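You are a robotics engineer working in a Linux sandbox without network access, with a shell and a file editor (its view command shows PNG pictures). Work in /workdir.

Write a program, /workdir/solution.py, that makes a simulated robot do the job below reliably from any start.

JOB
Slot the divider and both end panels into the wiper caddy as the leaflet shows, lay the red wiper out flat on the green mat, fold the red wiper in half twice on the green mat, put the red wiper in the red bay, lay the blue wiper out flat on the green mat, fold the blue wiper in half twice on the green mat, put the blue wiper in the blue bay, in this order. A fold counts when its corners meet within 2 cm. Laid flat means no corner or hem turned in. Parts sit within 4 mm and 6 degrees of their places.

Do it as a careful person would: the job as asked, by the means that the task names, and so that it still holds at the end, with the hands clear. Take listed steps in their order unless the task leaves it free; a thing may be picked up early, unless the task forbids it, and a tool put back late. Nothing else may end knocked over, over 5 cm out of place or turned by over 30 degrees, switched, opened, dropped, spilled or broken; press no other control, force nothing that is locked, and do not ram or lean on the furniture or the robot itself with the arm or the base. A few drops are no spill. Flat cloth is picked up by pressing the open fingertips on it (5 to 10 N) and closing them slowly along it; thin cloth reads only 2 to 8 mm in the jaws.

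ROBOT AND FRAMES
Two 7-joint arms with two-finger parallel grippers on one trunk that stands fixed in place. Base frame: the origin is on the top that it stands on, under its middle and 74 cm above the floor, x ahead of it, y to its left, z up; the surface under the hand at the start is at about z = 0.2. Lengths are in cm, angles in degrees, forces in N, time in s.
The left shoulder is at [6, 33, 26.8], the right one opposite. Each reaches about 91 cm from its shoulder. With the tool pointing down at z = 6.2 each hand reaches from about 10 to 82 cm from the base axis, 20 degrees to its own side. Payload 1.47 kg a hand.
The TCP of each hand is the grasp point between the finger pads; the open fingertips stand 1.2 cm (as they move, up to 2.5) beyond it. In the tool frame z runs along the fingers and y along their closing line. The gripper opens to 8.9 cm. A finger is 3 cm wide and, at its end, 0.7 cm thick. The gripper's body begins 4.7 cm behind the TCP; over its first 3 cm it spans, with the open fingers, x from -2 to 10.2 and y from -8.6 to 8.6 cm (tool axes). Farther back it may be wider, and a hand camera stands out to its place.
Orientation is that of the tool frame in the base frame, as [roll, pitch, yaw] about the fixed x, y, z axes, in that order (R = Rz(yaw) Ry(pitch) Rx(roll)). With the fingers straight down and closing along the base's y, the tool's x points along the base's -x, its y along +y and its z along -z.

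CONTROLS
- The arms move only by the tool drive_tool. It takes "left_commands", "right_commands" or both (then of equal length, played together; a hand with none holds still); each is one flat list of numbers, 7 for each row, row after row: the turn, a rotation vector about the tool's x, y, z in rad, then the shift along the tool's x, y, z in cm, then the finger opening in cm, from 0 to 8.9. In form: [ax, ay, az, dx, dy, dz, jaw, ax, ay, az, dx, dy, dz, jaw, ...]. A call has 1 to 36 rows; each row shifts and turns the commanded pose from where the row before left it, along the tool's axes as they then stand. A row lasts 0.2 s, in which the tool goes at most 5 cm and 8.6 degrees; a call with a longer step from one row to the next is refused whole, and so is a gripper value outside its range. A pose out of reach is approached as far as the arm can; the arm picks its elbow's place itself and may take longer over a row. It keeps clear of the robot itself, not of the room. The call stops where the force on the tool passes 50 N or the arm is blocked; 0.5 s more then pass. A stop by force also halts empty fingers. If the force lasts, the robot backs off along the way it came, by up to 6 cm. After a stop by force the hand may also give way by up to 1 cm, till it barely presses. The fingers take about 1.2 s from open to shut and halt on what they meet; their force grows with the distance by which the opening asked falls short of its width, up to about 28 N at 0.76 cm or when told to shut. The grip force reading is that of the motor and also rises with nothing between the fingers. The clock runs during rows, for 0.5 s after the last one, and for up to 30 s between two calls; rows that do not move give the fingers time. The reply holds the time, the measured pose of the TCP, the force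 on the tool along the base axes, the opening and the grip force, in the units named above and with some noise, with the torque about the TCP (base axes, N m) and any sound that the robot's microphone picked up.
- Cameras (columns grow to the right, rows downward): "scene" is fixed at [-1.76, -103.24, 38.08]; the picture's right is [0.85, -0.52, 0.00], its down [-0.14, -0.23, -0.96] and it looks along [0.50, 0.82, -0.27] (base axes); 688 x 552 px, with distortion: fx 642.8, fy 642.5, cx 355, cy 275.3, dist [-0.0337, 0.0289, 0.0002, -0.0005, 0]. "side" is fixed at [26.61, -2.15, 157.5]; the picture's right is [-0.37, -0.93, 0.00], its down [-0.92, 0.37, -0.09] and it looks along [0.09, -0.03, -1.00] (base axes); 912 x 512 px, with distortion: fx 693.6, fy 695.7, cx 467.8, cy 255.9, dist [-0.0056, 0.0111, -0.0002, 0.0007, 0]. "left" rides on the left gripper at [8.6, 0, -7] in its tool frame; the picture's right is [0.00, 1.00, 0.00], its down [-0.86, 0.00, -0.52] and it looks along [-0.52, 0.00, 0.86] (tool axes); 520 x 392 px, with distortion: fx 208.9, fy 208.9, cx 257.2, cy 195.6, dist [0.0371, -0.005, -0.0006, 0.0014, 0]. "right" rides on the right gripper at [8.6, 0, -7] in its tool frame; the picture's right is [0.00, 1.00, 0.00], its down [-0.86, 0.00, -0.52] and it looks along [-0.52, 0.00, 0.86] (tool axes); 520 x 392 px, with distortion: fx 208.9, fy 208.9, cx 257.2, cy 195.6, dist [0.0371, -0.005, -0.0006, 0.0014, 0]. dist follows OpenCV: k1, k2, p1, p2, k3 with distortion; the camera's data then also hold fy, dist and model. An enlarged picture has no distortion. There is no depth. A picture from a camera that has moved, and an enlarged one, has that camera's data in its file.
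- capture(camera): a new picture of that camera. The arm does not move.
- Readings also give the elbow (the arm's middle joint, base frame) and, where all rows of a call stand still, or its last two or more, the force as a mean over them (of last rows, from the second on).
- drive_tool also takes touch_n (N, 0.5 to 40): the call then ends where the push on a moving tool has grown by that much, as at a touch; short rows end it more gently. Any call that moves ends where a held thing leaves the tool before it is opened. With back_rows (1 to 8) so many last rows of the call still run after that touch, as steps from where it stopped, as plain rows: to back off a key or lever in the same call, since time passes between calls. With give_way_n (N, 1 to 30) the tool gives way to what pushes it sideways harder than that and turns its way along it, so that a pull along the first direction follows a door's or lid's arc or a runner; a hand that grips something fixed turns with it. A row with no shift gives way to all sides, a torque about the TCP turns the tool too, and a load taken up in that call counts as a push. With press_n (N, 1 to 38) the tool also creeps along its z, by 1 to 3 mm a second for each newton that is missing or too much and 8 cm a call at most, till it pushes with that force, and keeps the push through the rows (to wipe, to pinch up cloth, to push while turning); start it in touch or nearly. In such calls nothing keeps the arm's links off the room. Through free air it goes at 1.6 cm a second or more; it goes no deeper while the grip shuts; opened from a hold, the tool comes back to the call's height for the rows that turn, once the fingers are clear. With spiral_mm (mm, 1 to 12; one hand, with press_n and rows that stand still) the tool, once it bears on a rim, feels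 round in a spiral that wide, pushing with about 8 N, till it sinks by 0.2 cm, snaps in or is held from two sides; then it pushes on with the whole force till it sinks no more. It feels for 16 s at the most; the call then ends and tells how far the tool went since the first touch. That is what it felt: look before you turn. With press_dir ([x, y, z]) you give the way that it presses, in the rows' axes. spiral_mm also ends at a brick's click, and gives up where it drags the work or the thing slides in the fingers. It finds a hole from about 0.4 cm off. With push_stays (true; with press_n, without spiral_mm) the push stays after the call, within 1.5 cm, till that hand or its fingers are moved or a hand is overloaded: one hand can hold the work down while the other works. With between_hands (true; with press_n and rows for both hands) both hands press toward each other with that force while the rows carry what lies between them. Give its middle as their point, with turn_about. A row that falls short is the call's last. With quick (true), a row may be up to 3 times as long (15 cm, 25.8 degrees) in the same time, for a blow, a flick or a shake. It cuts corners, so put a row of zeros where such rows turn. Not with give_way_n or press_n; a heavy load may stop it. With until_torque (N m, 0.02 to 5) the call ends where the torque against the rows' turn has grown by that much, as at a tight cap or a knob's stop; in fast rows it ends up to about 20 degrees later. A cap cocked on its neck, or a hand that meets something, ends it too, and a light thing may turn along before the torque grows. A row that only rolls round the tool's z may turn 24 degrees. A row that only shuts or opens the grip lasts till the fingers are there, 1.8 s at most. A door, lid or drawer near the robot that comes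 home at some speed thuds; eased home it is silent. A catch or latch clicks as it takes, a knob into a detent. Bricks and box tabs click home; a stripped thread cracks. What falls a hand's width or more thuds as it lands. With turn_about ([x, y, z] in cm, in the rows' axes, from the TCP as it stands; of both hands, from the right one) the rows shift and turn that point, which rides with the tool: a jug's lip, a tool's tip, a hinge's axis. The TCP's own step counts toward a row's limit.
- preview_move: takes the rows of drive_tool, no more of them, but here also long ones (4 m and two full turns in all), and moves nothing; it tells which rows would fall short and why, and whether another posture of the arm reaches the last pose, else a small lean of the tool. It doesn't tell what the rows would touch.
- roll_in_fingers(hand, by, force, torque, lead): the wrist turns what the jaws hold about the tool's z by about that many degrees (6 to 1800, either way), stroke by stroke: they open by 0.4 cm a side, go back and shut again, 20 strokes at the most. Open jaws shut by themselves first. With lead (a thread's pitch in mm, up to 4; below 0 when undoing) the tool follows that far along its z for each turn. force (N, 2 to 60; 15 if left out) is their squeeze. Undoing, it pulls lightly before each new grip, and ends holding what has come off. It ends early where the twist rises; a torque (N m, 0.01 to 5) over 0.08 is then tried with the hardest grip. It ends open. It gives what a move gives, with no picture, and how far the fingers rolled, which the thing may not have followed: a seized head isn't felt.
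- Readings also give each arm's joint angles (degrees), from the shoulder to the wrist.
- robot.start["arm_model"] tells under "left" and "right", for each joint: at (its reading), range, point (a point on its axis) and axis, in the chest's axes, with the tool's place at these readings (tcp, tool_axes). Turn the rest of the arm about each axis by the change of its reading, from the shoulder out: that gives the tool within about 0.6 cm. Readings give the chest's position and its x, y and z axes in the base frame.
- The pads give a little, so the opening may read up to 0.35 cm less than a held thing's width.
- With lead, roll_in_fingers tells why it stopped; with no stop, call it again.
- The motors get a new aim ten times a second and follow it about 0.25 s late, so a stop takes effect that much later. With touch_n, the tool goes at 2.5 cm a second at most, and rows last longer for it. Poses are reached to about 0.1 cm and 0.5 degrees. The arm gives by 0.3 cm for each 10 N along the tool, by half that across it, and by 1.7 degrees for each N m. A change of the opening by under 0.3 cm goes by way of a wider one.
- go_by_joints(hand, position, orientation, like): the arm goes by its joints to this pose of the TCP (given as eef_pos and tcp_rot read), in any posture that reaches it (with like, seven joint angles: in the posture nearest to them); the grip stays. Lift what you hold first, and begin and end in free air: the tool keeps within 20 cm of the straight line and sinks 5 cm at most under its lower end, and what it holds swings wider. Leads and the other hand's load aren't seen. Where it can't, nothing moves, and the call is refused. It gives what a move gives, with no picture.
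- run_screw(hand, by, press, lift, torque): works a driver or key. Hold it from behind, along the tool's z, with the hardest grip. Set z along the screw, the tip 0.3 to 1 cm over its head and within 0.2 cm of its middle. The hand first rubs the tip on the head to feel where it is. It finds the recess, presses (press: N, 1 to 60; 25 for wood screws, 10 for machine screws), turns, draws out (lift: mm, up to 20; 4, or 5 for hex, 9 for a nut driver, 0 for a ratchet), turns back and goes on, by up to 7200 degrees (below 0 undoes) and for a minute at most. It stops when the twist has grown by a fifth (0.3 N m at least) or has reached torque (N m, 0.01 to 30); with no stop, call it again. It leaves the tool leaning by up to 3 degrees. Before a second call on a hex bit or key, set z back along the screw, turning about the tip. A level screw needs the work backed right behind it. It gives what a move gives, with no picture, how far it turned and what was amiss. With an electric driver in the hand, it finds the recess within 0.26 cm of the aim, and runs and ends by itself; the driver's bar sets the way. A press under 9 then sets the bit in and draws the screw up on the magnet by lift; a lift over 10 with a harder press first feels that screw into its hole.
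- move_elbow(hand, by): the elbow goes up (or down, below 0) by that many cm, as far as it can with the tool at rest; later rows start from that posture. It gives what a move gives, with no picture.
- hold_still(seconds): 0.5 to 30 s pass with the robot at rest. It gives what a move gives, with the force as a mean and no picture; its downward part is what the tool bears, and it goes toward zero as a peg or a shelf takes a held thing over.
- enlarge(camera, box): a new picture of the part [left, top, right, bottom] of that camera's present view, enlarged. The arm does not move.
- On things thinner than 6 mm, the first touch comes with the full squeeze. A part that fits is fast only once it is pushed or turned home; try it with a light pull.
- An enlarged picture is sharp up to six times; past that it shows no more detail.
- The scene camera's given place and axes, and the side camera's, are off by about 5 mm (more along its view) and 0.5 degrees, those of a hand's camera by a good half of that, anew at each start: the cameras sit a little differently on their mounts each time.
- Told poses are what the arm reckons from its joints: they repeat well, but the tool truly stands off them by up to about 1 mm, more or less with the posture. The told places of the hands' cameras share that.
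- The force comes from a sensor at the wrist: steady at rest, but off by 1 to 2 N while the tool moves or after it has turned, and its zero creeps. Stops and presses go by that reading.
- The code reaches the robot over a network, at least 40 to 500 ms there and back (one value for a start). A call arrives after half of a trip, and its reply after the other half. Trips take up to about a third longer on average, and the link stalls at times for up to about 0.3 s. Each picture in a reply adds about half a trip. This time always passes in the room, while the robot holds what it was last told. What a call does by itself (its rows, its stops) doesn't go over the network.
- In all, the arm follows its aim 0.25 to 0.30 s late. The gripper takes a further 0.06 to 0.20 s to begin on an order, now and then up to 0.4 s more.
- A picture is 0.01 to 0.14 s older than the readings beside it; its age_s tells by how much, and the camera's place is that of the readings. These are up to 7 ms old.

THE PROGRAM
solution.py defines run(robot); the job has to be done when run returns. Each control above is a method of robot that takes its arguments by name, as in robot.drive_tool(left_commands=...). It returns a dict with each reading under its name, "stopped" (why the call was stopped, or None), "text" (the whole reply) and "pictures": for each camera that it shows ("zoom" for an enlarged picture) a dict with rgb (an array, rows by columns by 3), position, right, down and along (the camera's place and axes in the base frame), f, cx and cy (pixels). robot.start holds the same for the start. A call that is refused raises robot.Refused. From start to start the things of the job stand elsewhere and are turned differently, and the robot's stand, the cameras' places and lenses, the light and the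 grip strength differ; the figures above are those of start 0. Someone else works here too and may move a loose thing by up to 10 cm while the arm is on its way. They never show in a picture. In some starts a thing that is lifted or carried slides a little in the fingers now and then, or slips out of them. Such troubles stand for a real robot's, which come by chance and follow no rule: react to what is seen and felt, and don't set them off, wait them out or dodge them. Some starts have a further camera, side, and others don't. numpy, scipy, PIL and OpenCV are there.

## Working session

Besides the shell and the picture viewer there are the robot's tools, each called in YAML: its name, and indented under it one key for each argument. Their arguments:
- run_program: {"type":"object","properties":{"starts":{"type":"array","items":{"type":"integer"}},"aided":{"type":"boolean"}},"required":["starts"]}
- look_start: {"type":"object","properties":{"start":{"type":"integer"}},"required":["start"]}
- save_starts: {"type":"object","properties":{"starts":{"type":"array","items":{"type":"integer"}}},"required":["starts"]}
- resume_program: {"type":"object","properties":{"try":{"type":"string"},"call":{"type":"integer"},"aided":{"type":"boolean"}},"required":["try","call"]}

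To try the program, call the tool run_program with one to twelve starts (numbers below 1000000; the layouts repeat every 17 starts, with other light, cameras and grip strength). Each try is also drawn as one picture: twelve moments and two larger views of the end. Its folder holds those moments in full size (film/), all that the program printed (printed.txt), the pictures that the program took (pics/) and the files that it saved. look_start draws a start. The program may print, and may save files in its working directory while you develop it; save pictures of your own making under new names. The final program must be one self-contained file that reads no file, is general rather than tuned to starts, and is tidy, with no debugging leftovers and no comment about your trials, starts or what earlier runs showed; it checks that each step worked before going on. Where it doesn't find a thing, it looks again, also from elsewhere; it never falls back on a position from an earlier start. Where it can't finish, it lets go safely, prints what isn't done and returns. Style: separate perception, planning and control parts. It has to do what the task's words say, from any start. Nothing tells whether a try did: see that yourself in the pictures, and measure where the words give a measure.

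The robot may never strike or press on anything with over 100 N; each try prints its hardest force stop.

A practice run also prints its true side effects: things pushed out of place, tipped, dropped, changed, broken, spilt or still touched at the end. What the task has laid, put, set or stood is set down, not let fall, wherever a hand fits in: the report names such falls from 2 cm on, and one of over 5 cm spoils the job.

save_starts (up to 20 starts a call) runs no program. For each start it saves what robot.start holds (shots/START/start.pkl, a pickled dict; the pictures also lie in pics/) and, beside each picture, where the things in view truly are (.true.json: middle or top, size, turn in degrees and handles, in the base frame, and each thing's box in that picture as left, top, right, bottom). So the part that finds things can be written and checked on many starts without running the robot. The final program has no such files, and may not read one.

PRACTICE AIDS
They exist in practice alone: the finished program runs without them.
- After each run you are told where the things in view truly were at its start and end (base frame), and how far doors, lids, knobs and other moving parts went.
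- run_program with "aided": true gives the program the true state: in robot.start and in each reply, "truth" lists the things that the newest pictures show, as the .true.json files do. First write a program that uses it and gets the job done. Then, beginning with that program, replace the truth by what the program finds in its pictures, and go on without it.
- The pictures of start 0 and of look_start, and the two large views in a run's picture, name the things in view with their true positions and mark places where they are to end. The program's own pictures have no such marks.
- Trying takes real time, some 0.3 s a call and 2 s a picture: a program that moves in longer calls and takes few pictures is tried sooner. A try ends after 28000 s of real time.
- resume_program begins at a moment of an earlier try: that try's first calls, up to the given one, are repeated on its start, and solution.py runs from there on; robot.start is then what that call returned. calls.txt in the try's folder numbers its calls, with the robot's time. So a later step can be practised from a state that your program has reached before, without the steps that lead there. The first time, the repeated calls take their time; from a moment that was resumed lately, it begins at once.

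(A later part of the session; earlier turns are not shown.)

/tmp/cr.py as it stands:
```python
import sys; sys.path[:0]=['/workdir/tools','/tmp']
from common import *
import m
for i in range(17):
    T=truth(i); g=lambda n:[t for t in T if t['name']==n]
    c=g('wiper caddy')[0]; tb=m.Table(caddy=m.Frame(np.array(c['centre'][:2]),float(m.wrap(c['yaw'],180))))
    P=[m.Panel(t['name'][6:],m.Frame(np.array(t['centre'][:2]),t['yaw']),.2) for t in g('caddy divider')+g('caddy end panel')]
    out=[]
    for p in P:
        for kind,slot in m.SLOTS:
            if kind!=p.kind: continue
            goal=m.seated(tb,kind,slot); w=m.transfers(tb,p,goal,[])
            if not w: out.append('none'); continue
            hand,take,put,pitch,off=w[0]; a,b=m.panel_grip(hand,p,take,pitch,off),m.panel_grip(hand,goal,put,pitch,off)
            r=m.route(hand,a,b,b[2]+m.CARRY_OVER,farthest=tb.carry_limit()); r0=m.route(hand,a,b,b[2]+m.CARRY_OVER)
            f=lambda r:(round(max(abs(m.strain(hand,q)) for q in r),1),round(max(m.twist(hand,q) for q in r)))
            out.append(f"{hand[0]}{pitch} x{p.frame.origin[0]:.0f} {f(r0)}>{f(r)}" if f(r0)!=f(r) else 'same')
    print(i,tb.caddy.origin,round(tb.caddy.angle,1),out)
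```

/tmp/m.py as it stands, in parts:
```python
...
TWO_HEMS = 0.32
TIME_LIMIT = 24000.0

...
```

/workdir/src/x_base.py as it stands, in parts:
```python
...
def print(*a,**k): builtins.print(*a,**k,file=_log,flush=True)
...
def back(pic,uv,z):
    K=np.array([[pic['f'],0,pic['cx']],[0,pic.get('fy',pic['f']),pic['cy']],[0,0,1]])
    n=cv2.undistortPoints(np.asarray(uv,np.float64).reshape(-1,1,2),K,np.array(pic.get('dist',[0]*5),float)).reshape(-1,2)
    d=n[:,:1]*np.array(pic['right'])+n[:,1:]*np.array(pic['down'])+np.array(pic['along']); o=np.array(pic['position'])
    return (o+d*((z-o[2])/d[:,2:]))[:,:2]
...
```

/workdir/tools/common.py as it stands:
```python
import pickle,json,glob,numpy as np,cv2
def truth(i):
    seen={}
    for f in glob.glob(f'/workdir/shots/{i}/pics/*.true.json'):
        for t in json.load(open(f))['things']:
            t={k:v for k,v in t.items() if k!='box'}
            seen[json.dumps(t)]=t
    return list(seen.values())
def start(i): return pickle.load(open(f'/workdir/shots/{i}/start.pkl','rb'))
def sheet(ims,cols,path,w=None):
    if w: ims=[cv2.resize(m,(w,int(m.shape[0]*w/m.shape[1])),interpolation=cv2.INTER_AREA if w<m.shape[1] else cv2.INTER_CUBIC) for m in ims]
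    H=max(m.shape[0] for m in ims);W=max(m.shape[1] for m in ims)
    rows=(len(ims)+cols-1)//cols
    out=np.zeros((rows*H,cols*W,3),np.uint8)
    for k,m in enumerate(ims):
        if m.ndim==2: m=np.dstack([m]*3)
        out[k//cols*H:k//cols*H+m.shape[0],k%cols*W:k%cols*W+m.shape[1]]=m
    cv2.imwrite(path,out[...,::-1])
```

```bash
cd /workdir; sed -i "s/m.wrap(c\['yaw'\],180)/m.wrap(c['yaw']+90,180)/" /tmp/cr.py; python /tmp/cr.py | sed 's/np.float64//g'; timeout 200 python tools/mock.py 1 2>&1 | grep -E "Trouble|Done|Stopped|Traceback|Error|end;"
```

```text
0 [ 41.5 -41. ] 0.0 ['same', 'r0 x24 (0.0, 99)>(0.0, 101)', 'same', 'r0 x41 (0.0, 99)>(0.0, 101)', 'same']
1 [41.5 -6. ] 0.0 ['same', 'same', 'same', 'same', 'same']
2 [ 41.5 -16. ] 0.0 ['same', 'same', 'same', 'same', 'same']
3 [ 41.5 -36. ] 0.0 ['same', 'r-12 x15 (0.0, 93)>(0.0, 94)', 'same', 'same', 'same']
4 [ 36.5 -31. ] 0.0 ['same', 'same', 'same', 'same', 'same']
5 [ 41.5 -31. ] 0.0 ['same', 'same', 'same', 'same', 'same']
6 [ 36.5 -11. ] 0.0 ['same', 'same', 'same', 'same', 'same']
7 [ 36.5 -51. ] 0.0 ['same', 'r-12 x22 (0.0, 110)>(0.0, 118)', 'same', 'r0 x38 (0.0, 110)>(0.0, 118)', 'same']
8 [ 41.5 -36. ] 0.0 ['same', 'same', 'same', 'r0 x44 (0.0, 93)>(0.0, 94)', 'same']
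9 [ 36.5 -51. ] 0.0 ['same', 'r-20 x18 (0.0, 110)>(0.0, 116)', 'same', 'r0 x41 (0.0, 110)>(0.0, 118)', 'same']
10 [ 41.5 -46. ] 0.0 ['same', 'r0 x27 (0.0, 104)>(0.0, 108)', 'same', 'r0 x46 (0.0, 104)>(0.0, 108)', 'same']
11 [ 41.5 -46. ] 0.0 ['same', 'r0 x20 (0.0, 104)>(0.0, 108)', 'same', 'r0 x41 (0.0, 104)>(0.0, 108)', 'same']
12 [ 41.5 -26. ] 0.0 ['same', 'same', 'same', 'same', 'same']
13 [ 41.5 -41. ] 0.0 ['same', 'r0 x16 (0.0, 99)>(0.0, 101)', 'same', 'r0 x44 (0.0, 102)>(0.0, 101)', 'same']
14 [ 41.5 -46. ] 0.0 ['same', 'r0 x20 (0.0, 104)>(0.0, 108)', 'same', 'r0 x48 (0.0, 104)>(0.0, 108)', 'r0 x48 (0.0, 122)>(0.0, 124)']
15 [ 41.5 -31. ] 0.0 ['same', 'same', 'same', 'same', 'same']
16 [ 41.5 -36. ] 0.0 ['same', 'r0 x25 (0.0, 93)>(0.0, 94)', 'same', 'same', 'same']
   42 s  Done: find the caddy.
  141 s  Done: slot in the divider at +0 cm.
  186 s  Done: slot in the end panel at +18 cm.
  230 s  Done: slot in the end panel at -18 cm.
  241 s  Done: measure the cleared mat.
  504 s  Done: flatten, fold and stow the red wiper.
  788 s  Done: flatten, fold and stow the blue wiper.
 790.8 end; real 10
```

```bash
cd /workdir; cp -r src old/src_047; sed 's/^TIME_LIMIT = 24000.0/TIME_LIMIT = 8400.0/' /tmp/m.py > solution.py; cp /tmp/m.py old/final_candidate.py; python -c "import solution; print(solution.TIME_LIMIT)"; python -m pyflakes solution.py 2>&1 | head; wc solution.py
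```

```text
8400.0
python3.13: No module named pyflakes
  2335  14195 116504 solution.py
```

run_program:
  starts: [5000,5001,5002,5003,5004,5005,5006,5007,5008,5009,5010,5011]
  aided: false

```text
start 5000: the program ran to its end; ended at 2566 s after 1465 calls; force stops 2, the hardest at 50 N; side effects: none; picture: runs/047_start5000/film.png
truly, at the start (base frame, cm): caddy end panel middle [22.1, 10.6, 4.5], turned -141.0 degrees; caddy divider middle [33.1, 14.1, 2.7], turned -89.0 degrees; caddy end panel middle [42.9, 12.2, 4.5], turned 126.0 degrees; red wiper middle [24.7, 58.3, 1.9], its own corners [[26.5, 47.4, 0.1], [28.6, 57.8, 0.1], [28.3, 65.0, 0.1], [19.0, 51.0, 1.1]], 22% lying open; green mat top [47.3, 6.0, 0.2], turned 90.0 degrees; red bay top [32.6, -16.0, 0.6], turned 90.0 degrees; blue wiper middle [48.6, 58.7, 1.7], its own corners [[55.7, 53.1, 0.1], [51.6, 59.7, 0.1], [41.6, 69.6, 0.1], [43.7, 51.8, 0.1]], 27% lying open; blue bay top [50.4, -16.0, 0.6], turned 90.0 degrees; wiper caddy leaflet middle [61.6, 16.7, 13.5], turned -88.0 degrees; wiper caddy middle [41.5, -16.0, 3.0], turned -90.0 degrees
truly, at the end (base frame, cm): caddy end panel middle [23.7, -15.9, 4.9], turned -90.0 degrees; caddy divider middle [41.5, -16.0, 3.1], turned -90.0 degrees; caddy end panel middle [59.3, -16.1, 4.9], turned 90.0 degrees; red wiper middle [34.0, 15.0, 0.5], its own corners [[22.3, -0.1, 0.8], [49.0, 4.4, 0.3], [46.4, 28.7, 0.4], [19.1, 26.8, 0.1]], 94% lying open; green mat top [47.3, 6.0, 0.2], turned 90.0 degrees; red bay top [32.6, -16.0, 0.6], turned 90.0 degrees; blue wiper middle [48.6, 58.7, 1.7], its own corners [[55.7, 53.1, 0.1], [51.6, 59.7, 0.1], [41.6, 69.6, 0.1], [43.7, 51.8, 0.1]], 27% lying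 open; blue bay top [50.4, -16.0, 0.6], turned 90.0 degrees; yellow hose plug middle [40.2, -45.6, 0.8], turned 0.0 degrees; blue hose plug middle [36.2, -39.1, 0.8], turned 0.0 degrees; blue hose plug middle [28.2, -39.1, 0.8], turned 0.0 degrees; red hose plug middle [32.2, -33.6, 0.8], turned 0.0 degrees; red hose plug middle [24.2, -33.6, 0.8], turned 0.0 degrees
   47 s  Done: find the caddy.
  115 s  Done: slot in the divider at +0 cm.
  157 s  Done: slot in the end panel at +18 cm.
  194 s  Done: slot in the end panel at -18 cm.
  205 s  Done: measure the cleared mat.
  784 s  Trouble: the red wiper was not found.
  876 s  The red wiper lies flat to about 0.7 cm.
  908 s  Trouble: the pinch missed a layer of the cloth.
 1007 s  The red wiper lies flat to about 0.4 cm.
 1045 s  Trouble: the pinch missed a layer of the cloth.
 1120 s  The red wiper lies flat to about 0.4 cm.
 1149 s  Trouble: the pinch missed a layer of the cloth.
 1210 s  The red wiper lies flat to about 0.4 cm.
 1267 s  The red wiper is folded; its layers meet to about 0.7 cm.
 1328 s  Trouble: the corners of the fold do not meet.
 1919 s  The red wiper lies flat to about 0.7 cm.
 1952 s  Trouble: the pinch missed a layer of the cloth.
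 2313 s  The red wiper lies flat to about 0.3 cm.
 2347 s  Trouble: the pinch missed a layer of the cloth.
 2519 s  The red wiper lies flat to about 0.3 cm.
 2554 s  Trouble: the pinch missed a layer of the cloth.
Stopped: the corners of the red wiper do not come to meet. Not done: flatten, fold and stow the red wiper; flatten, fold and stow the blue wiper.

start 5001: the program ran to its end; ended at 1734 s after 883 calls; force stops 0; side effects: none; picture: runs/047_start5001/film.png
truly, at the start (base frame, cm): caddy end panel middle [14.8, -17.3, 4.3], turned -69.0 degrees; caddy divider middle [32.6, -12.7, 2.7], turned -108.0 degrees; caddy end panel middle [46.4, -9.1, 4.5], turned -79.0 degrees; red wiper middle [24.8, 32.2, 1.8], its own corners [[31.3, 23.4, 0.1], [29.3, 35.7, 0.1], [24.4, 39.7, 0.5], [21.5, 26.3, 0.1]], 22% lying open; green mat top [47.3, -14.0, 0.2], turned 90.0 degrees; red bay top [32.6, -36.0, 0.6], turned 90.0 degrees; blue wiper middle [49.8, 26.6, 2.3], its own corners [[55.6, 20.0, 0.1], [50.6, 27.8, 0.1], [39.9, 36.8, 0.4], [52.4, 22.9, 4.0]], 19% lying open; blue bay top [50.4, -36.0, 0.6], turned 90.0 degrees; wiper caddy leaflet middle [63.1, -2.0, 13.5], turned -89.0 degrees; wiper caddy middle [41.5, -36.0, 3.0], turned -90.0 degrees
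truly, at the end (base frame, cm): caddy end panel middle [23.7, -36.0, 4.9], turned -90.0 degrees; caddy divider middle [41.5, -36.0, 3.1], turned -90.0 degrees; caddy end panel middle [59.4, -36.0, 4.9], turned -90.0 degrees; red wiper middle [32.9, -36.2, 1.1], its own corners [[39.4, -38.1, 2.4], [38.9, -29.3, 2.6], [38.9, -28.5, 0.7], [39.1, -30.0, 0.8]], 26% lying open; green mat top [47.3, -14.0, 0.2], turned 90.0 degrees; red bay top [32.6, -36.0, 0.6], turned 90.0 degrees; blue wiper middle [49.9, -34.9, 1.1], its own corners [[42.0, -31.2, 0.9], [44.0, -27.6, 1.4], [43.4, -27.6, 0.7], [43.1, -29.4, 0.8]], 28% lying open; blue bay top [50.4, -36.0, 0.6], turned 90.0 degrees; blue hose plug middle [36.2, -59.1, 0.8], turned 0.0 degrees; yellow hose plug middle [40.2, -65.6, 0.8], turned 0.0 degrees; red hose plug middle [32.2, -53.6, 0.8], turned 0.0 degrees; blue hose plug middle [28.2, -59.1, 0.8], turned 0.0 degrees; red hose plug middle [24.2, -53.6, 0.8], turned 0.0 degrees; wiper caddy middle [41.5, -36.0, 3.0], turned -90.0 degrees
   39 s  Done: find the caddy.
  105 s  Done: slot in the divider at +0 cm.
  150 s  Done: slot in the end panel at +18 cm.
  210 s  Done: slot in the end panel at -18 cm.
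  221 s  Done: measure the cleared mat.
  445 s  The red wiper lies flat to about 0.5 cm.
  503 s  The red wiper is folded; its layers meet to about 0.5 cm.
  569 s  The red wiper is folded; its layers meet to about 1.5 cm.
 1074 s  The red wiper lies flat to about 0.3 cm.
 1127 s  The red wiper is folded; its layers meet to about 0.7 cm.
 1195 s  The red wiper is folded; its layers meet to about 1.5 cm.
 1247 s  Done: flatten, fold and stow the red wiper.
 1557 s  The blue wiper lies flat to about 0.3 cm.
 1607 s  The blue wiper is folded; its layers meet to about 0.6 cm.
 1676 s  The blue wiper is folded; its layers meet to about 0.7 cm.
 1731 s  Done: flatten, fold and stow the blue wiper.

start 5002: the program ran to its end; ended at 1400 s after 686 calls; force stops 2, the hardest at 50 N; side effects: none; picture: runs/047_start5002/film.png
truly, at the start (base frame, cm): caddy end panel middle [33.7, 2.2, 4.5], turned -95.0 degrees; caddy divider middle [26.9, -6.1, 2.7], turned -80.0 degrees; caddy end panel middle [41.9, -5.1, 4.5], turned -85.0 degrees; red wiper middle [25.4, 42.4, 2.4], its own corners [[29.9, 32.9, 0.1], [28.6, 42.2, 0.1], [25.5, 51.0, 0.1], [27.3, 38.0, 2.9]], 16% lying open; green mat top [42.3, -9.0, 0.2], turned 90.0 degrees; red bay top [27.6, -31.0, 0.6], turned 90.0 degrees; blue wiper middle [49.2, 39.0, 1.7], its own corners [[57.4, 37.2, 0.1], [50.4, 41.9, 0.1], [40.3, 47.1, 0.1], [49.8, 33.3, 3.4]], 21% lying open; blue bay top [45.4, -31.0, 0.6], turned 90.0 degrees; wiper caddy leaflet middle [56.9, 1.8, 13.5], turned -94.0 degrees; wiper caddy middle [36.5, -31.0, 3.0], turned -90.0 degrees
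truly, at the end (base frame, cm): caddy end panel middle [18.7, -31.1, 4.9], turned -90.0 degrees; caddy divider middle [36.5, -31.1, 3.1], turned -90.0 degrees; caddy end panel middle [54.2, -31.0, 4.9], turned -90.0 degrees; red wiper middle [27.1, -32.1, 1.2], its own corners [[20.9, -24.9, 0.7], [21.4, -25.6, 1.5], [21.4, -25.7, 0.8], [21.8, -24.7, 0.7]], 25% lying open; green mat top [42.3, -9.0, 0.2], turned 90.0 degrees; red bay top [27.6, -31.0, 0.6], turned 90.0 degrees; blue wiper middle [45.9, -31.2, 1.1], its own corners [[39.2, -25.3, 0.7], [39.4, -23.9, 0.7], [40.2, -23.8, 2.2], [39.5, -26.6, 1.7]], 27% lying open; blue bay top [45.4, -31.0, 0.6], turned 90.0 degrees; yellow hose plug middle [35.2, -60.6, 0.8], turned 0.0 degrees; blue hose plug middle [31.2, -54.1, 0.8], turned 0.0 degrees; red hose plug middle [27.2, -48.6, 0.8], turned 0.0 degrees; blue hose plug middle [23.2, -54.1, 0.8], turned 0.0 degrees; red hose plug middle [19.2, -48.6, 0.8], turned 0.0 degrees; wiper caddy middle [36.5, -31.0, 3.0], turned -90.0 degrees
   39 s  Done: find the caddy.
  115 s  Done: slot in the divider at +0 cm.
  165 s  Done: slot in the end panel at +18 cm.
  237 s  Done: slot in the end panel at -18 cm.
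  251 s  Done: measure the cleared mat.
  666 s  The red wiper lies flat to about 0.3 cm.
  724 s  The red wiper is folded; its layers meet to about 0.7 cm.
  792 s  The red wiper is folded; its layers meet to about 1.6 cm.
  855 s  Done: flatten, fold and stow the red wiper.
 1223 s  The blue wiper lies flat to about 0.6 cm.
 1272 s  The blue wiper is folded; its layers meet to about 0.2 cm.
 1337 s  The blue wiper is folded; its layers meet to about 1.4 cm.
 1397 s  Done: flatten, fold and stow the blue wiper.

start 5003: the program ran to its end; ended at 1803 s after 899 calls; force stops 0; side effects: none; picture: runs/047_start5003/film.png
truly, at the start (base frame, cm): caddy end panel middle [28.5, -9.9, 4.5], turned 96.0 degrees; caddy divider middle [46.7, -6.4, 2.7], turned 87.0 degrees; caddy end panel middle [38.1, -8.2, 4.5], turned -63.0 degrees; red wiper middle [25.2, 35.0, 2.0], its own corners [[29.1, 24.6, 0.5], [30.3, 35.7, 0.1], [27.5, 42.6, 0.1], [19.1, 31.7, 1.4]], 20% lying open; green mat top [47.3, -9.0, 0.2], turned 90.0 degrees; red bay top [32.6, -31.0, 0.6], turned 90.0 degrees; blue wiper middle [47.9, 37.7, 1.7], its own corners [[53.6, 32.9, 0.1], [49.3, 39.5, 0.1], [41.7, 49.3, 0.1], [40.0, 30.9, 0.1]], 27% lying open; blue bay top [50.4, -31.0, 0.6], turned 90.0 degrees; wiper caddy leaflet middle [62.7, 1.3, 13.5], turned -88.0 degrees; wiper caddy middle [41.5, -31.0, 3.0], turned -90.0 degrees
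truly, at the end (base frame, cm): caddy end panel middle [23.6, -30.9, 4.9], turned 90.0 degrees; caddy divider middle [41.5, -31.0, 3.1], turned 90.0 degrees; caddy end panel middle [59.3, -30.9, 4.9], turned -90.0 degrees; red wiper middle [32.8, -30.8, 1.1], its own corners [[40.1, -26.7, 1.8], [39.1, -24.2, 2.3], [38.6, -23.5, 1.1], [38.8, -24.9, 0.8]], 28% lying open; green mat top [47.3, -9.0, 0.2], turned 90.0 degrees; red bay top [32.6, -31.0, 0.6], turned 90.0 degrees; blue wiper middle [50.0, -30.5, 1.2], its own corners [[44.3, -22.9, 1.4], [43.9, -24.5, 0.7], [41.9, -26.7, 1.5], [44.2, -23.3, 2.5]], 27% lying open; blue bay top [50.4, -31.0, 0.6], turned 90.0 degrees; yellow hose plug middle [40.2, -60.6, 0.8], turned 0.0 degrees; blue hose plug middle [36.2, -54.1, 0.8], turned 0.0 degrees; blue hose plug middle [28.2, -54.1, 0.8], turned 0.0 degrees; red hose plug middle [32.2, -48.6, 0.8], turned 0.0 degrees; red hose plug middle [24.2, -48.6, 0.8], turned 0.0 degrees; wiper caddy middle [41.5, -31.0, 3.0], turned -90.0 degrees
   39 s  Done: find the caddy.
  123 s  Done: slot in the divider at +0 cm.
  170 s  Done: slot in the end panel at +18 cm.
  222 s  Done: slot in the end panel at -18 cm.
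  234 s  Done: measure the cleared mat.
  699 s  The red wiper lies flat to about 0.5 cm.
  759 s  The red wiper is folded; its layers meet to about 1.1 cm.
  829 s  The red wiper is folded; its layers meet to about 1.2 cm.
  880 s  Done: flatten, fold and stow the red wiper.
  976 s  Trouble: the wiper slipped from a hand.
 1310 s  The blue wiper lies flat to about 0.4 cm.
 1366 s  The blue wiper is folded; its layers meet to about 0.5 cm.
 1406 s  Trouble: the pinch missed a layer of the cloth.
 1622 s  The blue wiper lies flat to about 0.4 cm.
 1679 s  The blue wiper is folded; its layers meet to about 0.5 cm.
 1745 s  The blue wiper is folded; its layers meet to about 0.9 cm.
 1800 s  Done: flatten, fold and stow the blue wiper.

start 5004: the program ran to its end; ended at 2637 s after 789 calls; force stops 0; side effects: none; picture: runs/047_start5004/film.png
truly, at the start (base frame, cm): caddy end panel middle [9.2, 13.3, 4.4], turned 1.0 degrees; caddy divider middle [26.6, 11.4, 2.7], turned -62.0 degrees; caddy end panel middle [39.4, 19.4, 4.5], turned -97.0 degrees; red wiper middle [19.0, 59.5, 1.9], its own corners [[20.7, 49.0, 0.1], [24.4, 58.6, 0.1], [22.6, 67.1, 0.5], [15.8, 51.3, 0.4]], 21% lying open; green mat top [42.2, 11.0, 0.2], turned 90.0 degrees; red bay top [27.6, -11.0, 0.6], turned 90.0 degrees; blue wiper middle [46.5, 60.2, 1.7], its own corners [[51.1, 51.2, 0.1], [48.9, 59.5, 0.1], [42.0, 73.2, 0.1], [52.4, 61.1, 0.1]], 24% lying open; blue bay top [45.4, -11.0, 0.6], turned 90.0 degrees; wiper caddy leaflet middle [57.0, 21.9, 13.5], turned -87.0 degrees; wiper caddy middle [36.5, -11.0, 3.0], turned -90.0 degrees
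truly, at the end (base frame, cm): caddy end panel middle [18.8, -11.1, 4.9], turned 90.0 degrees; caddy divider middle [36.6, -10.9, 3.1], turned -90.0 degrees; caddy end panel middle [54.3, -10.9, 4.9], turned -90.0 degrees; red wiper middle [34.9, 22.8, 1.8], its own corners [[36.1, 8.6, 0.3], [37.5, 20.3, 0.6], [32.6, 37.6, 0.9], [35.2, 17.6, 0.3]], 25% lying open; green mat top [42.2, 11.0, 0.2], turned 90.0 degrees; red bay top [27.6, -11.0, 0.6], turned 90.0 degrees; blue wiper middle [46.5, 60.2, 1.7], its own corners [[51.1, 51.2, 0.1], [48.9, 59.5, 0.1], [42.0, 73.2, 0.1], [52.4, 61.1, 0.1]], 24% lying open; blue bay top [45.4, -11.0, 0.6], turned 90.0 degrees; yellow hose plug middle [35.2, -40.6, 0.8], turned 0.0 degrees; blue hose plug middle [31.2, -34.1, 0.8], turned 0.0 degrees; blue hose plug middle [23.2, -34.1, 0.8], turned 0.0 degrees
   43 s  Done: find the caddy.
  104 s  Done: slot in the divider at +0 cm.
  139 s  Done: slot in the end panel at +18 cm.
  196 s  Done: slot in the end panel at -18 cm.
  206 s  Done: measure the cleared mat.
  441 s  Trouble: stopped in row 3 (left hand): the held thing left the tool.
  645 s  Trouble: stopped in row 13 (right hand): the held thing left the tool.
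  854 s  Trouble: stopped in row 13 (right hand): the held thing left the tool.
 1068 s  Trouble: stopped in row 13 (right hand): the held thing left the tool.
 1276 s  Trouble: stopped in row 13 (right hand): the held thing left the tool.
 1488 s  Trouble: stopped in row 14 (right hand): the held thing left the tool.
 1715 s  Trouble: stopped in row 19 (right hand): the held thing left the tool.
 1942 s  Trouble: stopped in row 21 (right hand): the held thing left the tool.
 2163 s  Trouble: stopped in row 21 (right hand): the held thing left the tool.
 2384 s  Trouble: stopped in row 14 (right hand): the held thing left the tool.
Stopped: the time is up. Not done: flatten, fold and stow the red wiper; flatten, fold and stow the blue wiper.

start 5005: the program ran to its end; ended at 2439 s after 1442 calls; force stops 2, the hardest at 50 N; side effects: none; picture: runs/047_start5005/film.png
truly, at the start (base frame, cm): caddy end panel middle [21.6, -24.5, 4.5], turned -87.0 degrees; caddy divider middle [27.4, -26.2, 2.7], turned -86.0 degrees; caddy end panel middle [38.3, -22.3, 4.5], turned -103.0 degrees; red wiper middle [19.4, 16.5, 1.8], its own corners [[25.9, 7.4, 0.1], [23.4, 17.1, 0.2], [16.8, 25.7, 0.1], [17.6, 7.4, 0.9]], 25% lying open; green mat top [42.3, -29.0, 0.2], turned 90.0 degrees; red bay top [27.6, -51.0, 0.6], turned 90.0 degrees; blue wiper middle [47.9, 16.2, 1.6], its own corners [[55.1, 9.0, 0.1], [49.9, 16.0, 0.1], [42.8, 28.9, 0.1], [40.2, 9.3, 0.1]], 30% lying open; blue bay top [45.4, -51.0, 0.6], turned 90.0 degrees; wiper caddy middle [36.5, -51.0, 3.0], turned -90.0 degrees; wiper caddy leaflet middle [58.4, -18.0, 13.5], turned -90.0 degrees; red hose plug middle [27.2, -68.6, 0.8], turned 0.0 degrees; blue hose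 plug middle [31.2, -74.1, 0.8], turned 0.0 degrees; red hose plug middle [19.2, -68.6, 0.8], turned 0.0 degrees; blue hose plug middle [23.2, -74.1, 0.8], turned 0.0 degrees; yellow hose plug middle [35.2, -80.6, 0.8], turned 0.0 degrees
truly, at the end (base frame, cm): caddy end panel middle [18.8, -51.1, 4.9], turned -90.0 degrees; caddy divider middle [36.6, -51.0, 3.1], turned -90.0 degrees; caddy end panel middle [54.2, -50.9, 4.9], turned -90.0 degrees; red wiper middle [31.8, -15.0, 0.5], its own corners [[45.9, -8.7, 0.9], [18.4, -8.7, 1.4], [18.0, -8.5, 0.7], [45.5, -8.9, 0.7]], 50% lying open; green mat top [42.3, -29.0, 0.2], turned 90.0 degrees; red bay top [27.6, -51.0, 0.6], turned 90.0 degrees; blue wiper middle [47.9, 16.2, 1.6], its own corners [[55.1, 9.0, 0.1], [49.9, 16.0, 0.1], [42.8, 28.9, 0.1], [40.2, 9.3, 0.1]], 30% lying open; blue bay top [45.4, -51.0, 0.6], turned 90.0 degrees; wiper caddy middle [36.5, -51.0, 3.0], turned -90.0 degrees; red hose plug middle [27.2, -68.6, 0.8], turned 0.0 degrees; blue hose plug middle [31.2, -74.1, 0.8], turned 0.0 degrees; yellow hose plug middle [35.2, -80.6, 0.8], turned 0.0 degrees; blue hose plug middle [23.2, -74.1, 0.8], turned 0.0 degrees; red hose plug middle [19.2, -68.6, 0.8], turned 0.0 degrees
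   42 s  Done: find the caddy.
  105 s  Done: slot in the divider at +0 cm.
  149 s  Done: slot in the end panel at +18 cm.
  190 s  Done: slot in the end panel at -18 cm.
  199 s  Done: measure the cleared mat.
  542 s  The red wiper lies flat to about 0.5 cm.
  588 s  Trouble: the red wiper was not found.
  634 s  Trouble: stopped in row 20 (left hand): the held thing left the tool.
 1008 s  The red wiper lies flat to about 0.8 cm.
 1047 s  The red wiper is folded; its layers meet to about 1.3 cm.
 1047 s  Trouble: the hands do not reach the middle of the wiper.
 1285 s  Trouble: a pose was out of reach.
 1403 s  The red wiper lies flat to about 0.6 cm.
 1433 s  Trouble: the pinch missed a layer of the cloth.
 1470 s  Trouble: the red wiper was not found.
 1481 s  The red wiper lies flat to about 0.5 cm.
 1539 s  Trouble: the red wiper was not found.
 1545 s  Trouble: a pose was out of reach.
 1926 s  The red wiper lies flat to about 0.7 cm.
 1970 s  Trouble: the red wiper was not found.
 2144 s  The red wiper lies flat to about 0.5 cm.
 2180 s  Trouble: the pinch missed a layer of the cloth.
 2286 s  Trouble: a pose was out of reach.
 2377 s  The red wiper lies flat to about 0.6 cm.
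 2430 s  Trouble: the red wiper was not found.
Stopped: the corners of the red wiper do not come to meet. Not done: flatten, fold and stow the red wiper; flatten, fold and stow the blue wiper.

start 5006: the program ran to its end; ended at 2079 s after 1094 calls; force stops 1, the hardest at 57 N; side effects: none; picture: runs/047_start5006/film.png
truly, at the start (base frame, cm): caddy end panel middle [21.2, -15.0, 4.5], turned -45.0 degrees; caddy divider middle [33.1, -12.2, 2.7], turned -91.0 degrees; caddy end panel middle [44.5, -19.1, 4.5], turned 36.0 degrees; red wiper middle [27.4, 30.5, 2.1], its own corners [[31.1, 19.9, 0.1], [30.4, 31.7, 0.1], [27.9, 40.6, 0.1], [29.9, 25.3, 3.2]], 17% lying open; green mat top [47.3, -14.0, 0.2], turned 90.0 degrees; red bay top [32.6, -36.0, 0.6], turned 90.0 degrees; blue wiper middle [46.1, 36.5, 1.5], its own corners [[53.8, 29.2, 0.1], [49.5, 35.9, 0.1], [39.8, 46.4, 0.1], [49.5, 45.0, 0.1]], 28% lying open; blue bay top [50.4, -36.0, 0.6], turned 90.0 degrees; wiper caddy middle [41.5, -36.0, 3.0], turned -90.0 degrees; wiper caddy leaflet middle [63.4, -3.0, 13.5], turned -90.0 degrees; red hose plug middle [32.2, -53.6, 0.8], turned 0.0 degrees
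truly, at the end (base frame, cm): caddy end panel middle [23.8, -36.0, 4.9], turned -90.0 degrees; caddy divider middle [41.6, -36.0, 3.1], turned -90.0 degrees; caddy end panel middle [59.4, -35.9, 4.9], turned -90.0 degrees; red wiper middle [33.0, -34.9, 1.1], its own corners [[27.1, -27.3, 1.7], [27.2, -27.7, 1.4], [26.2, -29.3, 0.7], [27.3, -29.1, 1.9]], 27% lying open; green mat top [47.3, -14.0, 0.2], turned 90.0 degrees; red bay top [32.6, -36.0, 0.6], turned 90.0 degrees; blue wiper middle [50.8, -34.7, 1.1], its own corners [[44.1, -29.2, 0.7], [44.9, -28.0, 2.0], [44.3, -27.7, 2.5], [46.1, -29.5, 2.2]], 27% lying open; blue bay top [50.4, -36.0, 0.6], turned 90.0 degrees; blue hose plug middle [36.2, -59.1, 0.8], turned 0.0 degrees; yellow hose plug middle [40.2, -65.6, 0.8], turned 0.0 degrees; red hose plug middle [32.2, -53.6, 0.8], turned 0.0 degrees; blue hose plug middle [28.2, -59.1, 0.8], turned 0.0 degrees; red hose plug middle [24.2, -53.6, 0.8], turned 0.0 degrees; wiper caddy middle [41.5, -36.0, 3.0], turned -90.0 degrees
   37 s  Done: find the caddy.
  104 s  Done: slot in the divider at +0 cm.
  145 s  Done: slot in the end panel at +18 cm.
  188 s  Done: slot in the end panel at -18 cm.
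  199 s  Done: measure the cleared mat.
 1021 s  The red wiper lies flat to about 0.4 cm.
 1073 s  The red wiper is folded; its layers meet to about 0.6 cm.
 1136 s  The red wiper is folded; its layers meet to about 1.4 cm.
 1181 s  Done: flatten, fold and stow the red wiper.
 1433 s  Trouble: a pose was out of reach.
 1485 s  Trouble: stopped in row 22 (left hand): the held thing left the tool.
 1889 s  The blue wiper lies flat to about 0.5 cm.
 1952 s  The blue wiper is folded; its layers meet to about 0.3 cm.
 2022 s  The blue wiper is folded; its layers meet to about 1.5 cm.
 2076 s  Done: flatten, fold and stow the blue wiper.

start 5007: the program ran to its end; ended at 1659 s after 941 calls; force stops 0; side effects: none; picture: runs/047_start5007/film.png
truly, at the start (base frame, cm): caddy end panel middle [17.9, -23.1, 4.5], turned -80.0 degrees; caddy divider middle [26.9, -29.4, 2.7], turned 110.0 degrees; caddy end panel middle [40.8, -19.0, 4.5], turned 63.0 degrees; red wiper middle [24.9, 21.8, 2.3], its own corners [[30.1, 11.8, 0.1], [27.6, 23.7, 0.1], [23.3, 30.2, 0.1], [25.2, 15.1, 0.7]], 18% lying open; green mat top [42.3, -29.0, 0.2], turned 90.0 degrees; red bay top [27.6, -51.0, 0.6], turned 90.0 degrees; blue wiper middle [50.1, 14.7, 1.7], its own corners [[58.5, 10.4, 0.1], [52.7, 15.8, 0.1], [41.5, 24.7, 0.1], [47.6, 6.4, 0.1]], 29% lying open; blue bay top [45.4, -51.0, 0.6], turned 90.0 degrees; wiper caddy middle [36.5, -51.0, 3.0], turned -90.0 degrees; wiper caddy leaflet middle [58.4, -18.0, 13.5], turned -90.0 degrees; red hose plug middle [27.2, -68.6, 0.8], turned 0.0 degrees; blue hose plug middle [31.2, -74.1, 0.8], turned 0.0 degrees
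truly, at the end (base frame, cm): caddy end panel middle [18.6, -51.1, 4.9], turned 90.0 degrees; caddy divider middle [36.5, -51.1, 3.1], turned 90.0 degrees; caddy end panel middle [54.3, -50.9, 4.9], turned -90.0 degrees; red wiper middle [27.5, -50.1, 1.3], its own corners [[21.2, -47.4, 1.6], [21.4, -46.1, 1.4], [21.4, -43.6, 0.7], [22.3, -42.3, 0.7]], 26% lying open; green mat top [42.3, -29.0, 0.2], turned 90.0 degrees; red bay top [27.6, -51.0, 0.6], turned 90.0 degrees; blue wiper middle [45.7, -51.0, 1.1], its own corners [[52.0, -44.8, 0.7], [51.7, -49.0, 3.4], [51.8, -48.5, 3.0], [51.9, -43.6, 1.1]], 25% lying open; blue bay top [45.4, -51.0, 0.6], turned 90.0 degrees; wiper caddy middle [36.5, -51.0, 3.0], turned -90.0 degrees; red hose plug middle [27.2, -68.6, 0.8], turned 0.0 degrees; blue hose plug middle [31.2, -74.1, 0.8], turned 0.0 degrees; yellow hose plug middle [35.2, -80.6, 0.8], turned 0.0 degrees; blue hose plug middle [23.2, -74.1, 0.8], turned 0.0 degrees; red hose plug middle [19.2, -68.6, 0.8], turned 0.0 degrees
   42 s  Done: find the caddy.
   95 s  Done: slot in the divider at +0 cm.
  136 s  Done: slot in the end panel at +18 cm.
  179 s  Done: slot in the end panel at -18 cm.
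  188 s  Done: measure the cleared mat.
  493 s  The red wiper lies flat to about 0.5 cm.
  550 s  The red wiper is folded; its layers meet to about 0.7 cm.
  612 s  The red wiper is folded; its layers meet to about 1.4 cm.
  666 s  Done: flatten, fold and stow the red wiper.
 1057 s  The blue wiper lies flat to about 0.6 cm.
 1108 s  The blue wiper is folded; its layers meet to about 0.5 cm.
 1150 s  Trouble: the pinch missed a layer of the cloth.
 1304 s  Trouble: a pose was out of reach.
 1486 s  The blue wiper lies flat to about 0.4 cm.
 1544 s  The blue wiper is folded; its layers meet to about 0.7 cm.
 1610 s  The blue wiper is folded; its layers meet to about 1.4 cm.
 1657 s  Done: flatten, fold and stow the blue wiper.

start 5008: the program ran to its end; ended at 1654 s after 885 calls; force stops 0; side effects: none; picture: runs/047_start5008/film.png
truly, at the start (base frame, cm): caddy end panel middle [26.8, -19.4, 4.5], turned -109.0 degrees; caddy divider middle [36.5, -18.0, 2.7], turned 92.0 degrees; caddy end panel middle [45.8, -22.2, 4.5], turned 66.0 degrees; red wiper middle [24.8, 23.6, 1.9], its own corners [[32.4, 15.6, 0.1], [27.7, 26.2, 0.1], [20.4, 32.9, 0.1], [26.6, 17.5, 0.2]], 21% lying open; green mat top [47.3, -24.0, 0.2], turned 90.0 degrees; red bay top [32.6, -46.0, 0.6], turned 90.0 degrees; blue wiper middle [51.5, 23.1, 1.4], its own corners [[58.7, 16.3, 0.1], [54.4, 22.8, 0.1], [45.7, 35.2, 0.1], [47.5, 17.0, 0.7]], 29% lying open; blue bay top [50.4, -46.0, 0.6], turned 90.0 degrees; wiper caddy leaflet middle [63.4, -13.0, 13.5], turned -90.0 degrees; wiper caddy middle [41.5, -46.0, 3.0], turned -90.0 degrees
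truly, at the end (base frame, cm): caddy end panel middle [23.8, -46.0, 4.9], turned -90.0 degrees; caddy divider middle [41.5, -46.0, 3.1], turned 90.0 degrees; caddy end panel middle [59.4, -46.0, 4.9], turned 90.0 degrees; red wiper middle [32.5, -45.2, 1.2], its own corners [[38.1, -37.4, 0.9], [38.1, -39.4, 1.0], [38.9, -39.7, 2.5], [38.8, -39.2, 0.7]], 26% lying open; green mat top [47.3, -24.0, 0.2], turned 90.0 degrees; red bay top [32.6, -46.0, 0.6], turned 90.0 degrees; blue wiper middle [50.3, -45.3, 1.1], its own corners [[43.8, -38.2, 0.8], [43.5, -39.0, 0.7], [43.6, -40.6, 2.2], [44.7, -38.9, 1.6]], 26% lying open; blue bay top [50.4, -46.0, 0.6], turned 90.0 degrees; red hose plug middle [32.2, -63.6, 0.8], turned 0.0 degrees; blue hose plug middle [36.2, -69.1, 0.8], turned 0.0 degrees; wiper caddy middle [41.5, -46.0, 3.0], turned -90.0 degrees; blue hose plug middle [28.2, -69.1, 0.8], turned 0.0 degrees; yellow hose plug middle [40.2, -75.6, 0.8], turned 0.0 degrees; red hose plug middle [24.2, -63.6, 0.8], turned 0.0 degrees
   34 s  Done: find the caddy.
  101 s  Done: slot in the divider at +0 cm.
  128 s  Trouble: stopped in row 11 (right hand): the held thing left the tool.
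  186 s  Done: slot in the end panel at +18 cm.
  236 s  Done: slot in the end panel at -18 cm.
  247 s  Done: measure the cleared mat.
  578 s  The red wiper lies flat to about 0.6 cm.
  633 s  The red wiper is folded; its layers meet to about 0.6 cm.
  680 s  Trouble: the pinch missed a layer of the cloth.
  779 s  The red wiper lies flat to about 0.4 cm.
  833 s  The red wiper is folded; its layers meet to about 0.8 cm.
  902 s  The red wiper is folded; its layers meet to about 1.3 cm.
  947 s  Done: flatten, fold and stow the red wiper.
 1483 s  The blue wiper lies flat to about 0.9 cm.
 1533 s  The blue wiper is folded; its layers meet to about 0.5 cm.
 1602 s  The blue wiper is folded; its layers meet to about 0.7 cm.
 1652 s  Done: flatten, fold and stow the blue wiper.

start 5009: the program ran to its end; ended at 1252 s after 666 calls; force stops 0; side effects: none; picture: runs/047_start5009/film.png
truly, at the start (base frame, cm): caddy end panel middle [20.3, -15.9, 4.4], turned 120.0 degrees; caddy divider middle [32.2, -20.9, 2.7], turned -77.0 degrees; caddy end panel middle [40.6, -15.9, 4.5], turned 100.0 degrees; red wiper middle [23.0, 23.9, 1.7], its own corners [[29.7, 15.2, 0.1], [29.2, 25.6, 0.1], [21.9, 32.5, 0.1], [24.1, 16.0, 0.1]], 24% lying open; green mat top [47.3, -24.0, 0.2], turned 90.0 degrees; red bay top [32.6, -46.0, 0.6], turned 90.0 degrees; blue wiper middle [54.8, 27.0, 1.7], its own corners [[63.1, 22.2, 0.1], [55.3, 26.7, 0.1], [46.2, 36.8, 0.1], [56.9, 24.2, 4.2]], 21% lying open; blue bay top [50.4, -46.0, 0.6], turned 90.0 degrees; wiper caddy leaflet middle [63.1, -12.5, 13.5], turned -91.0 degrees; wiper caddy middle [41.5, -46.0, 3.0], turned -90.0 degrees
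truly, at the end (base frame, cm): caddy end panel middle [23.7, -46.1, 4.9], turned 91.0 degrees; caddy divider middle [41.5, -46.0, 3.1], turned -90.0 degrees; caddy end panel middle [59.2, -45.9, 4.9], turned 90.0 degrees; red wiper middle [33.0, -46.4, 1.1], its own corners [[40.1, -41.3, 1.1], [38.5, -38.8, 1.4], [38.8, -38.9, 0.8], [38.7, -39.9, 0.7]], 27% lying open; green mat top [47.3, -24.0, 0.2], turned 90.0 degrees; red bay top [32.6, -46.0, 0.6], turned 90.0 degrees; blue wiper middle [51.6, -46.4, 1.3], its own corners [[45.2, -39.6, 0.7], [46.5, -39.9, 1.8], [45.9, -39.7, 1.5], [47.1, -38.4, 0.7]], 26% lying open; blue bay top [50.4, -46.0, 0.6], turned 90.0 degrees; red hose plug middle [32.2, -63.6, 0.8], turned 0.0 degrees; blue hose plug middle [36.2, -69.1, 0.8], turned 0.0 degrees; wiper caddy middle [41.5, -46.0, 3.0], turned -90.0 degrees; blue hose plug middle [28.2, -69.1, 0.8], turned 0.0 degrees; yellow hose plug middle [40.2, -75.6, 0.8], turned 0.0 degrees; red hose plug middle [24.2, -63.6, 0.8], turned 0.0 degrees
   33 s  Done: find the caddy.
   86 s  Done: slot in the divider at +0 cm.
  120 s  Done: slot in the end panel at +18 cm.
  152 s  Done: slot in the end panel at -18 cm.
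  163 s  Done: measure the cleared mat.
  456 s  The red wiper lies flat to about 0.3 cm.
  506 s  The red wiper is folded; its layers meet to about 0.9 cm.
  579 s  The red wiper is folded; its layers meet to about 0.8 cm.
  623 s  Done: flatten, fold and stow the red wiper.
 1073 s  The blue wiper lies flat to about 0.8 cm.
 1134 s  The blue wiper is folded; its layers meet to about 0.7 cm.
 1201 s  The blue wiper is folded; its layers meet to about 1.8 cm.
 1250 s  Done: flatten, fold and stow the blue wiper.

start 5010: the program ran to its end; ended at 1979 s after 1051 calls; force stops 0; side effects: none; picture: runs/047_start5010/film.png
truly, at the start (base frame, cm): caddy end panel middle [30.2, 3.1, 4.5], turned 78.0 degrees; caddy divider middle [10.2, -6.7, 2.5], turned 75.0 degrees; caddy end panel middle [42.8, 2.0, 4.5], turned -108.0 degrees; red wiper middle [27.7, 40.1, 2.0], its own corners [[32.9, 30.8, 0.1], [32.4, 41.0, 0.1], [27.8, 48.3, 0.1], [28.5, 31.6, 1.0]], 19% lying open; green mat top [47.3, -4.0, 0.2], turned 90.0 degrees; red bay top [32.6, -26.0, 0.6], turned 90.0 degrees; blue wiper middle [55.4, 47.7, 1.6], its own corners [[62.7, 41.0, 0.1], [55.3, 46.2, 0.1], [50.8, 57.8, 0.1], [58.5, 55.6, 0.1]], 26% lying open; blue bay top [50.4, -26.0, 0.6], turned 90.0 degrees; wiper caddy leaflet middle [62.8, 7.2, 13.5], turned -87.0 degrees; wiper caddy middle [41.5, -26.0, 3.0], turned -90.0 degrees
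truly, at the end (base frame, cm): caddy end panel middle [23.8, -25.9, 4.9], turned 90.0 degrees; caddy divider middle [41.5, -25.9, 3.1], turned 90.0 degrees; caddy end panel middle [59.4, -26.1, 4.9], turned 90.0 degrees; red wiper middle [32.5, -24.6, 1.2], its own corners [[26.5, -17.3, 1.0], [26.8, -18.8, 1.5], [25.6, -19.3, 1.1], [26.1, -17.5, 0.9]], 26% lying open; green mat top [47.3, -4.0, 0.2], turned 90.0 degrees; red bay top [32.6, -26.0, 0.6], turned 90.0 degrees; blue wiper middle [50.5, -25.8, 1.2], its own corners [[57.8, -20.6, 1.7], [56.2, -18.9, 1.1], [56.3, -18.8, 1.8], [55.6, -19.6, 2.4]], 26% lying open; blue bay top [50.4, -26.0, 0.6], turned 90.0 degrees; yellow hose plug middle [40.2, -55.6, 0.8], turned 0.0 degrees; blue hose plug middle [36.2, -49.1, 0.8], turned 0.0 degrees; blue hose plug middle [28.2, -49.1, 0.8], turned 0.0 degrees; red hose plug middle [32.2, -43.6, 0.8], turned 0.0 degrees; red hose plug middle [24.2, -43.6, 0.8], turned 0.0 degrees
   35 s  Done: find the caddy.
  107 s  Done: slot in the divider at +0 cm.
  146 s  Done: slot in the end panel at +18 cm.
  186 s  Done: slot in the end panel at -18 cm.
  196 s  Done: measure the cleared mat.
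 1000 s  The red wiper lies flat to about 1.2 cm.
 1052 s  The red wiper is folded; its layers meet to about 0.7 cm.
 1093 s  Trouble: the pinch missed a layer of the cloth.
 1205 s  The red wiper lies flat to about 0.3 cm.
 1260 s  The red wiper is folded; its layers meet to about 0.5 cm.
 1331 s  The red wiper is folded; its layers meet to about 1.5 cm.
 1384 s  Done: flatten, fold and stow the red wiper.
 1795 s  The blue wiper lies flat to about 0.4 cm.
 1855 s  The blue wiper is folded; its layers meet to about 0.6 cm.
 1919 s  The blue wiper is folded; its layers meet to about 0.7 cm.
 1975 s  Done: flatten, fold and stow the blue wiper.

start 5011: the program ran to its end; ended at 2132 s after 921 calls; force stops 1, the hardest at 55 N; side effects: none; picture: runs/047_start5011/film.png
truly, at the start (base frame, cm): caddy end panel middle [15.7, -15.3, 4.3], turned -69.0 degrees; caddy divider middle [30.0, -14.8, 2.7], turned -59.0 degrees; caddy end panel middle [43.6, -18.2, 4.5], turned -58.0 degrees; red wiper middle [23.5, 27.7, 1.9], its own corners [[31.8, 20.2, 0.1], [28.6, 28.7, 0.1], [21.9, 35.6, 0.2], [25.2, 19.2, 0.4]], 21% lying open; green mat top [47.3, -19.0, 0.2], turned 90.0 degrees; red bay top [32.6, -41.0, 0.6], turned 90.0 degrees; blue wiper middle [51.0, 30.5, 1.6], its own corners [[53.9, 23.8, 0.1], [52.4, 30.8, 0.1], [49.4, 43.8, 0.1], [48.9, 27.7, 5.7]], 22% lying open; blue bay top [50.4, -41.0, 0.6], turned 90.0 degrees; wiper caddy leaflet middle [62.8, -8.8, 13.5], turned -89.0 degrees; wiper caddy middle [41.5, -41.0, 3.0], turned -90.0 degrees
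truly, at the end (base frame, cm): caddy end panel middle [23.6, -40.9, 4.9], turned 90.0 degrees; caddy divider middle [41.4, -41.0, 3.1], turned -90.0 degrees; caddy end panel middle [59.2, -41.1, 4.9], turned -90.0 degrees; red wiper middle [32.5, -41.5, 1.1], its own corners [[38.2, -33.6, 1.2], [38.2, -34.9, 0.7], [39.4, -37.8, 1.2], [37.6, -34.2, 2.2]], 27% lying open; green mat top [47.3, -19.0, 0.2], turned 90.0 degrees; red bay top [32.6, -41.0, 0.6], turned 90.0 degrees; blue wiper middle [50.9, -41.2, 1.2], its own corners [[44.3, -35.4, 0.7], [46.2, -34.1, 1.6], [44.3, -34.3, 0.8], [44.5, -34.4, 0.7]], 24% lying open; blue bay top [50.4, -41.0, 0.6], turned 90.0 degrees; blue hose plug middle [36.2, -64.1, 0.8], turned 0.0 degrees; red hose plug middle [32.2, -58.6, 0.8], turned 0.0 degrees; yellow hose plug middle [40.2, -70.6, 0.8], turned 0.0 degrees; blue hose plug middle [28.2, -64.1, 0.8], turned 0.0 degrees; red hose plug middle [24.2, -58.6, 0.8], turned 0.0 degrees; wiper caddy middle [41.5, -41.0, 3.0], turned -90.0 degrees
   46 s  Done: find the caddy.
  117 s  Done: slot in the divider at +0 cm.
  173 s  Done: slot in the end panel at +18 cm.
  209 s  Trouble: stopped in row 8 (right hand): the held thing left the tool.
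  296 s  Done: slot in the end panel at -18 cm.
  310 s  Done: measure the cleared mat.
  565 s  The red wiper lies flat to about 0.4 cm.
  632 s  The red wiper is folded; its layers meet to about 1.0 cm.
  714 s  The red wiper is folded; its layers meet to about 1.7 cm.
 1092 s  The red wiper lies flat to about 0.6 cm.
 1164 s  Trouble: the corners of the fold do not meet.
 1423 s  The red wiper lies flat to about 0.9 cm.
 1482 s  The red wiper is folded; its layers meet to about 0.7 cm.
 1564 s  The red wiper is folded; its layers meet to about 1.4 cm.
 1620 s  Done: flatten, fold and stow the red wiper.
 1921 s  The blue wiper lies flat to about 0.5 cm.
 1982 s  The blue wiper is folded; its layers meet to about 0.7 cm.
 2066 s  The blue wiper is folded; its layers meet to about 0.7 cm.
 2128 s  Done: flatten, fold and stow the blue wiper.
```

```bash
cd /workdir; ls runs/047_start5000 runs/047_start5000/pics | head -20; head -c 600 runs/047_start5000/calls.txt; echo; awk '{print}' runs/047_start5000/calls.txt | grep -n -E " (89[0-9]|90[0-9])\.[0-9]" | cut -c1-330 | head -20; echo; grep -E " (2[12][0-9][0-9])\.[0-9]" runs/047_start5004/calls.txt | cut -c1-260 | head -40
```

```text
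runs/047_start5000:
calls.txt
film
film.png
pics
printed.txt
solution.py

runs/047_start5000/pics:
000_left.json
000_left.png
000_right.json
000_right.png
000_scene.json
000_scene.png
000_side.json
000_side.png
005_right.json
005_right.png
013_zoom.json
1 0.9 s drive_tool
2 7.8 s go_by_joints
3 11.7 s drive_tool
4 11.8 s capture
5 13.0 s drive_tool
6 16.2 s go_by_joints
7 16.4 s preview_move
8 18.2 s drive_tool
9 19.1 s drive_tool
10 19.2 s enlarge
11 20.8 s drive_tool
12 23.8 s go_by_joints
13 23.9 s preview_move
14 25.4 s drive_tool
15 26.3 s drive_tool
16 26.5 s enlarge
17 27.6 s drive_tool
18 30.3 s go_by_joints
19 30.5 s preview_move
20 32.5 s drive_tool
21 33.5 s drive_tool
22 33.7 s enlarge
23 37.6 s drive_tool
24 38.7 s drive_tool
25 41.8 s go_by_joints
26 42.0 s preview_move
27 45.4 s drive_tool
28 47.1 s drive_tool
29 47.2 s enlarge
514:514 891.0 s drive_tool
515:515 892.0 s drive_tool
516:516 893.5 s drive_tool
517:517 894.8 s drive_tool
518:518 905.3 s drive_tool
519:519 906.5 s drive_tool
520:520 907.8 s drive_tool
521:521 908.8 s drive_tool

678 2104.2 s drive_tool
679 2105.9 s drive_tool
680 2107.3 s drive_tool
681 2108.5 s drive_tool
682 2154.1 s drive_tool
683 2155.1 s drive_tool
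684 2156.9 s drive_tool
685 2157.9 s drive_tool
686 2162.9 s drive_tool
687 2163.7 s drive_tool
688 2165.9 s drive_tool
689 2173.7 s drive_tool
690 2178.7 s drive_tool
691 2199.3 s drive_tool
692 2201.1 s drive_tool
693 2202.4 s drive_tool
694 2205.4 s drive_tool
695 2206.3 s drive_tool
696 2209.6 s go_by_joints
697 2209.7 s preview_move
698 2212.4 s drive_tool
699 2213.2 s drive_tool
700 2213.2 s capture
701 2213.3 s enlarge
702 2219.1 s drive_tool
703 2219.2 s preview_move
704 2223.2 s drive_tool
705 2224.2 s drive_tool
706 2226.0 s drive_tool
707 2227.3 s drive_tool
708 2272.9 s drive_tool
709 2273.9 s drive_tool
710 2275.1 s drive_tool
711 2280.5 s drive_tool
712 2287.1 s drive_tool
```

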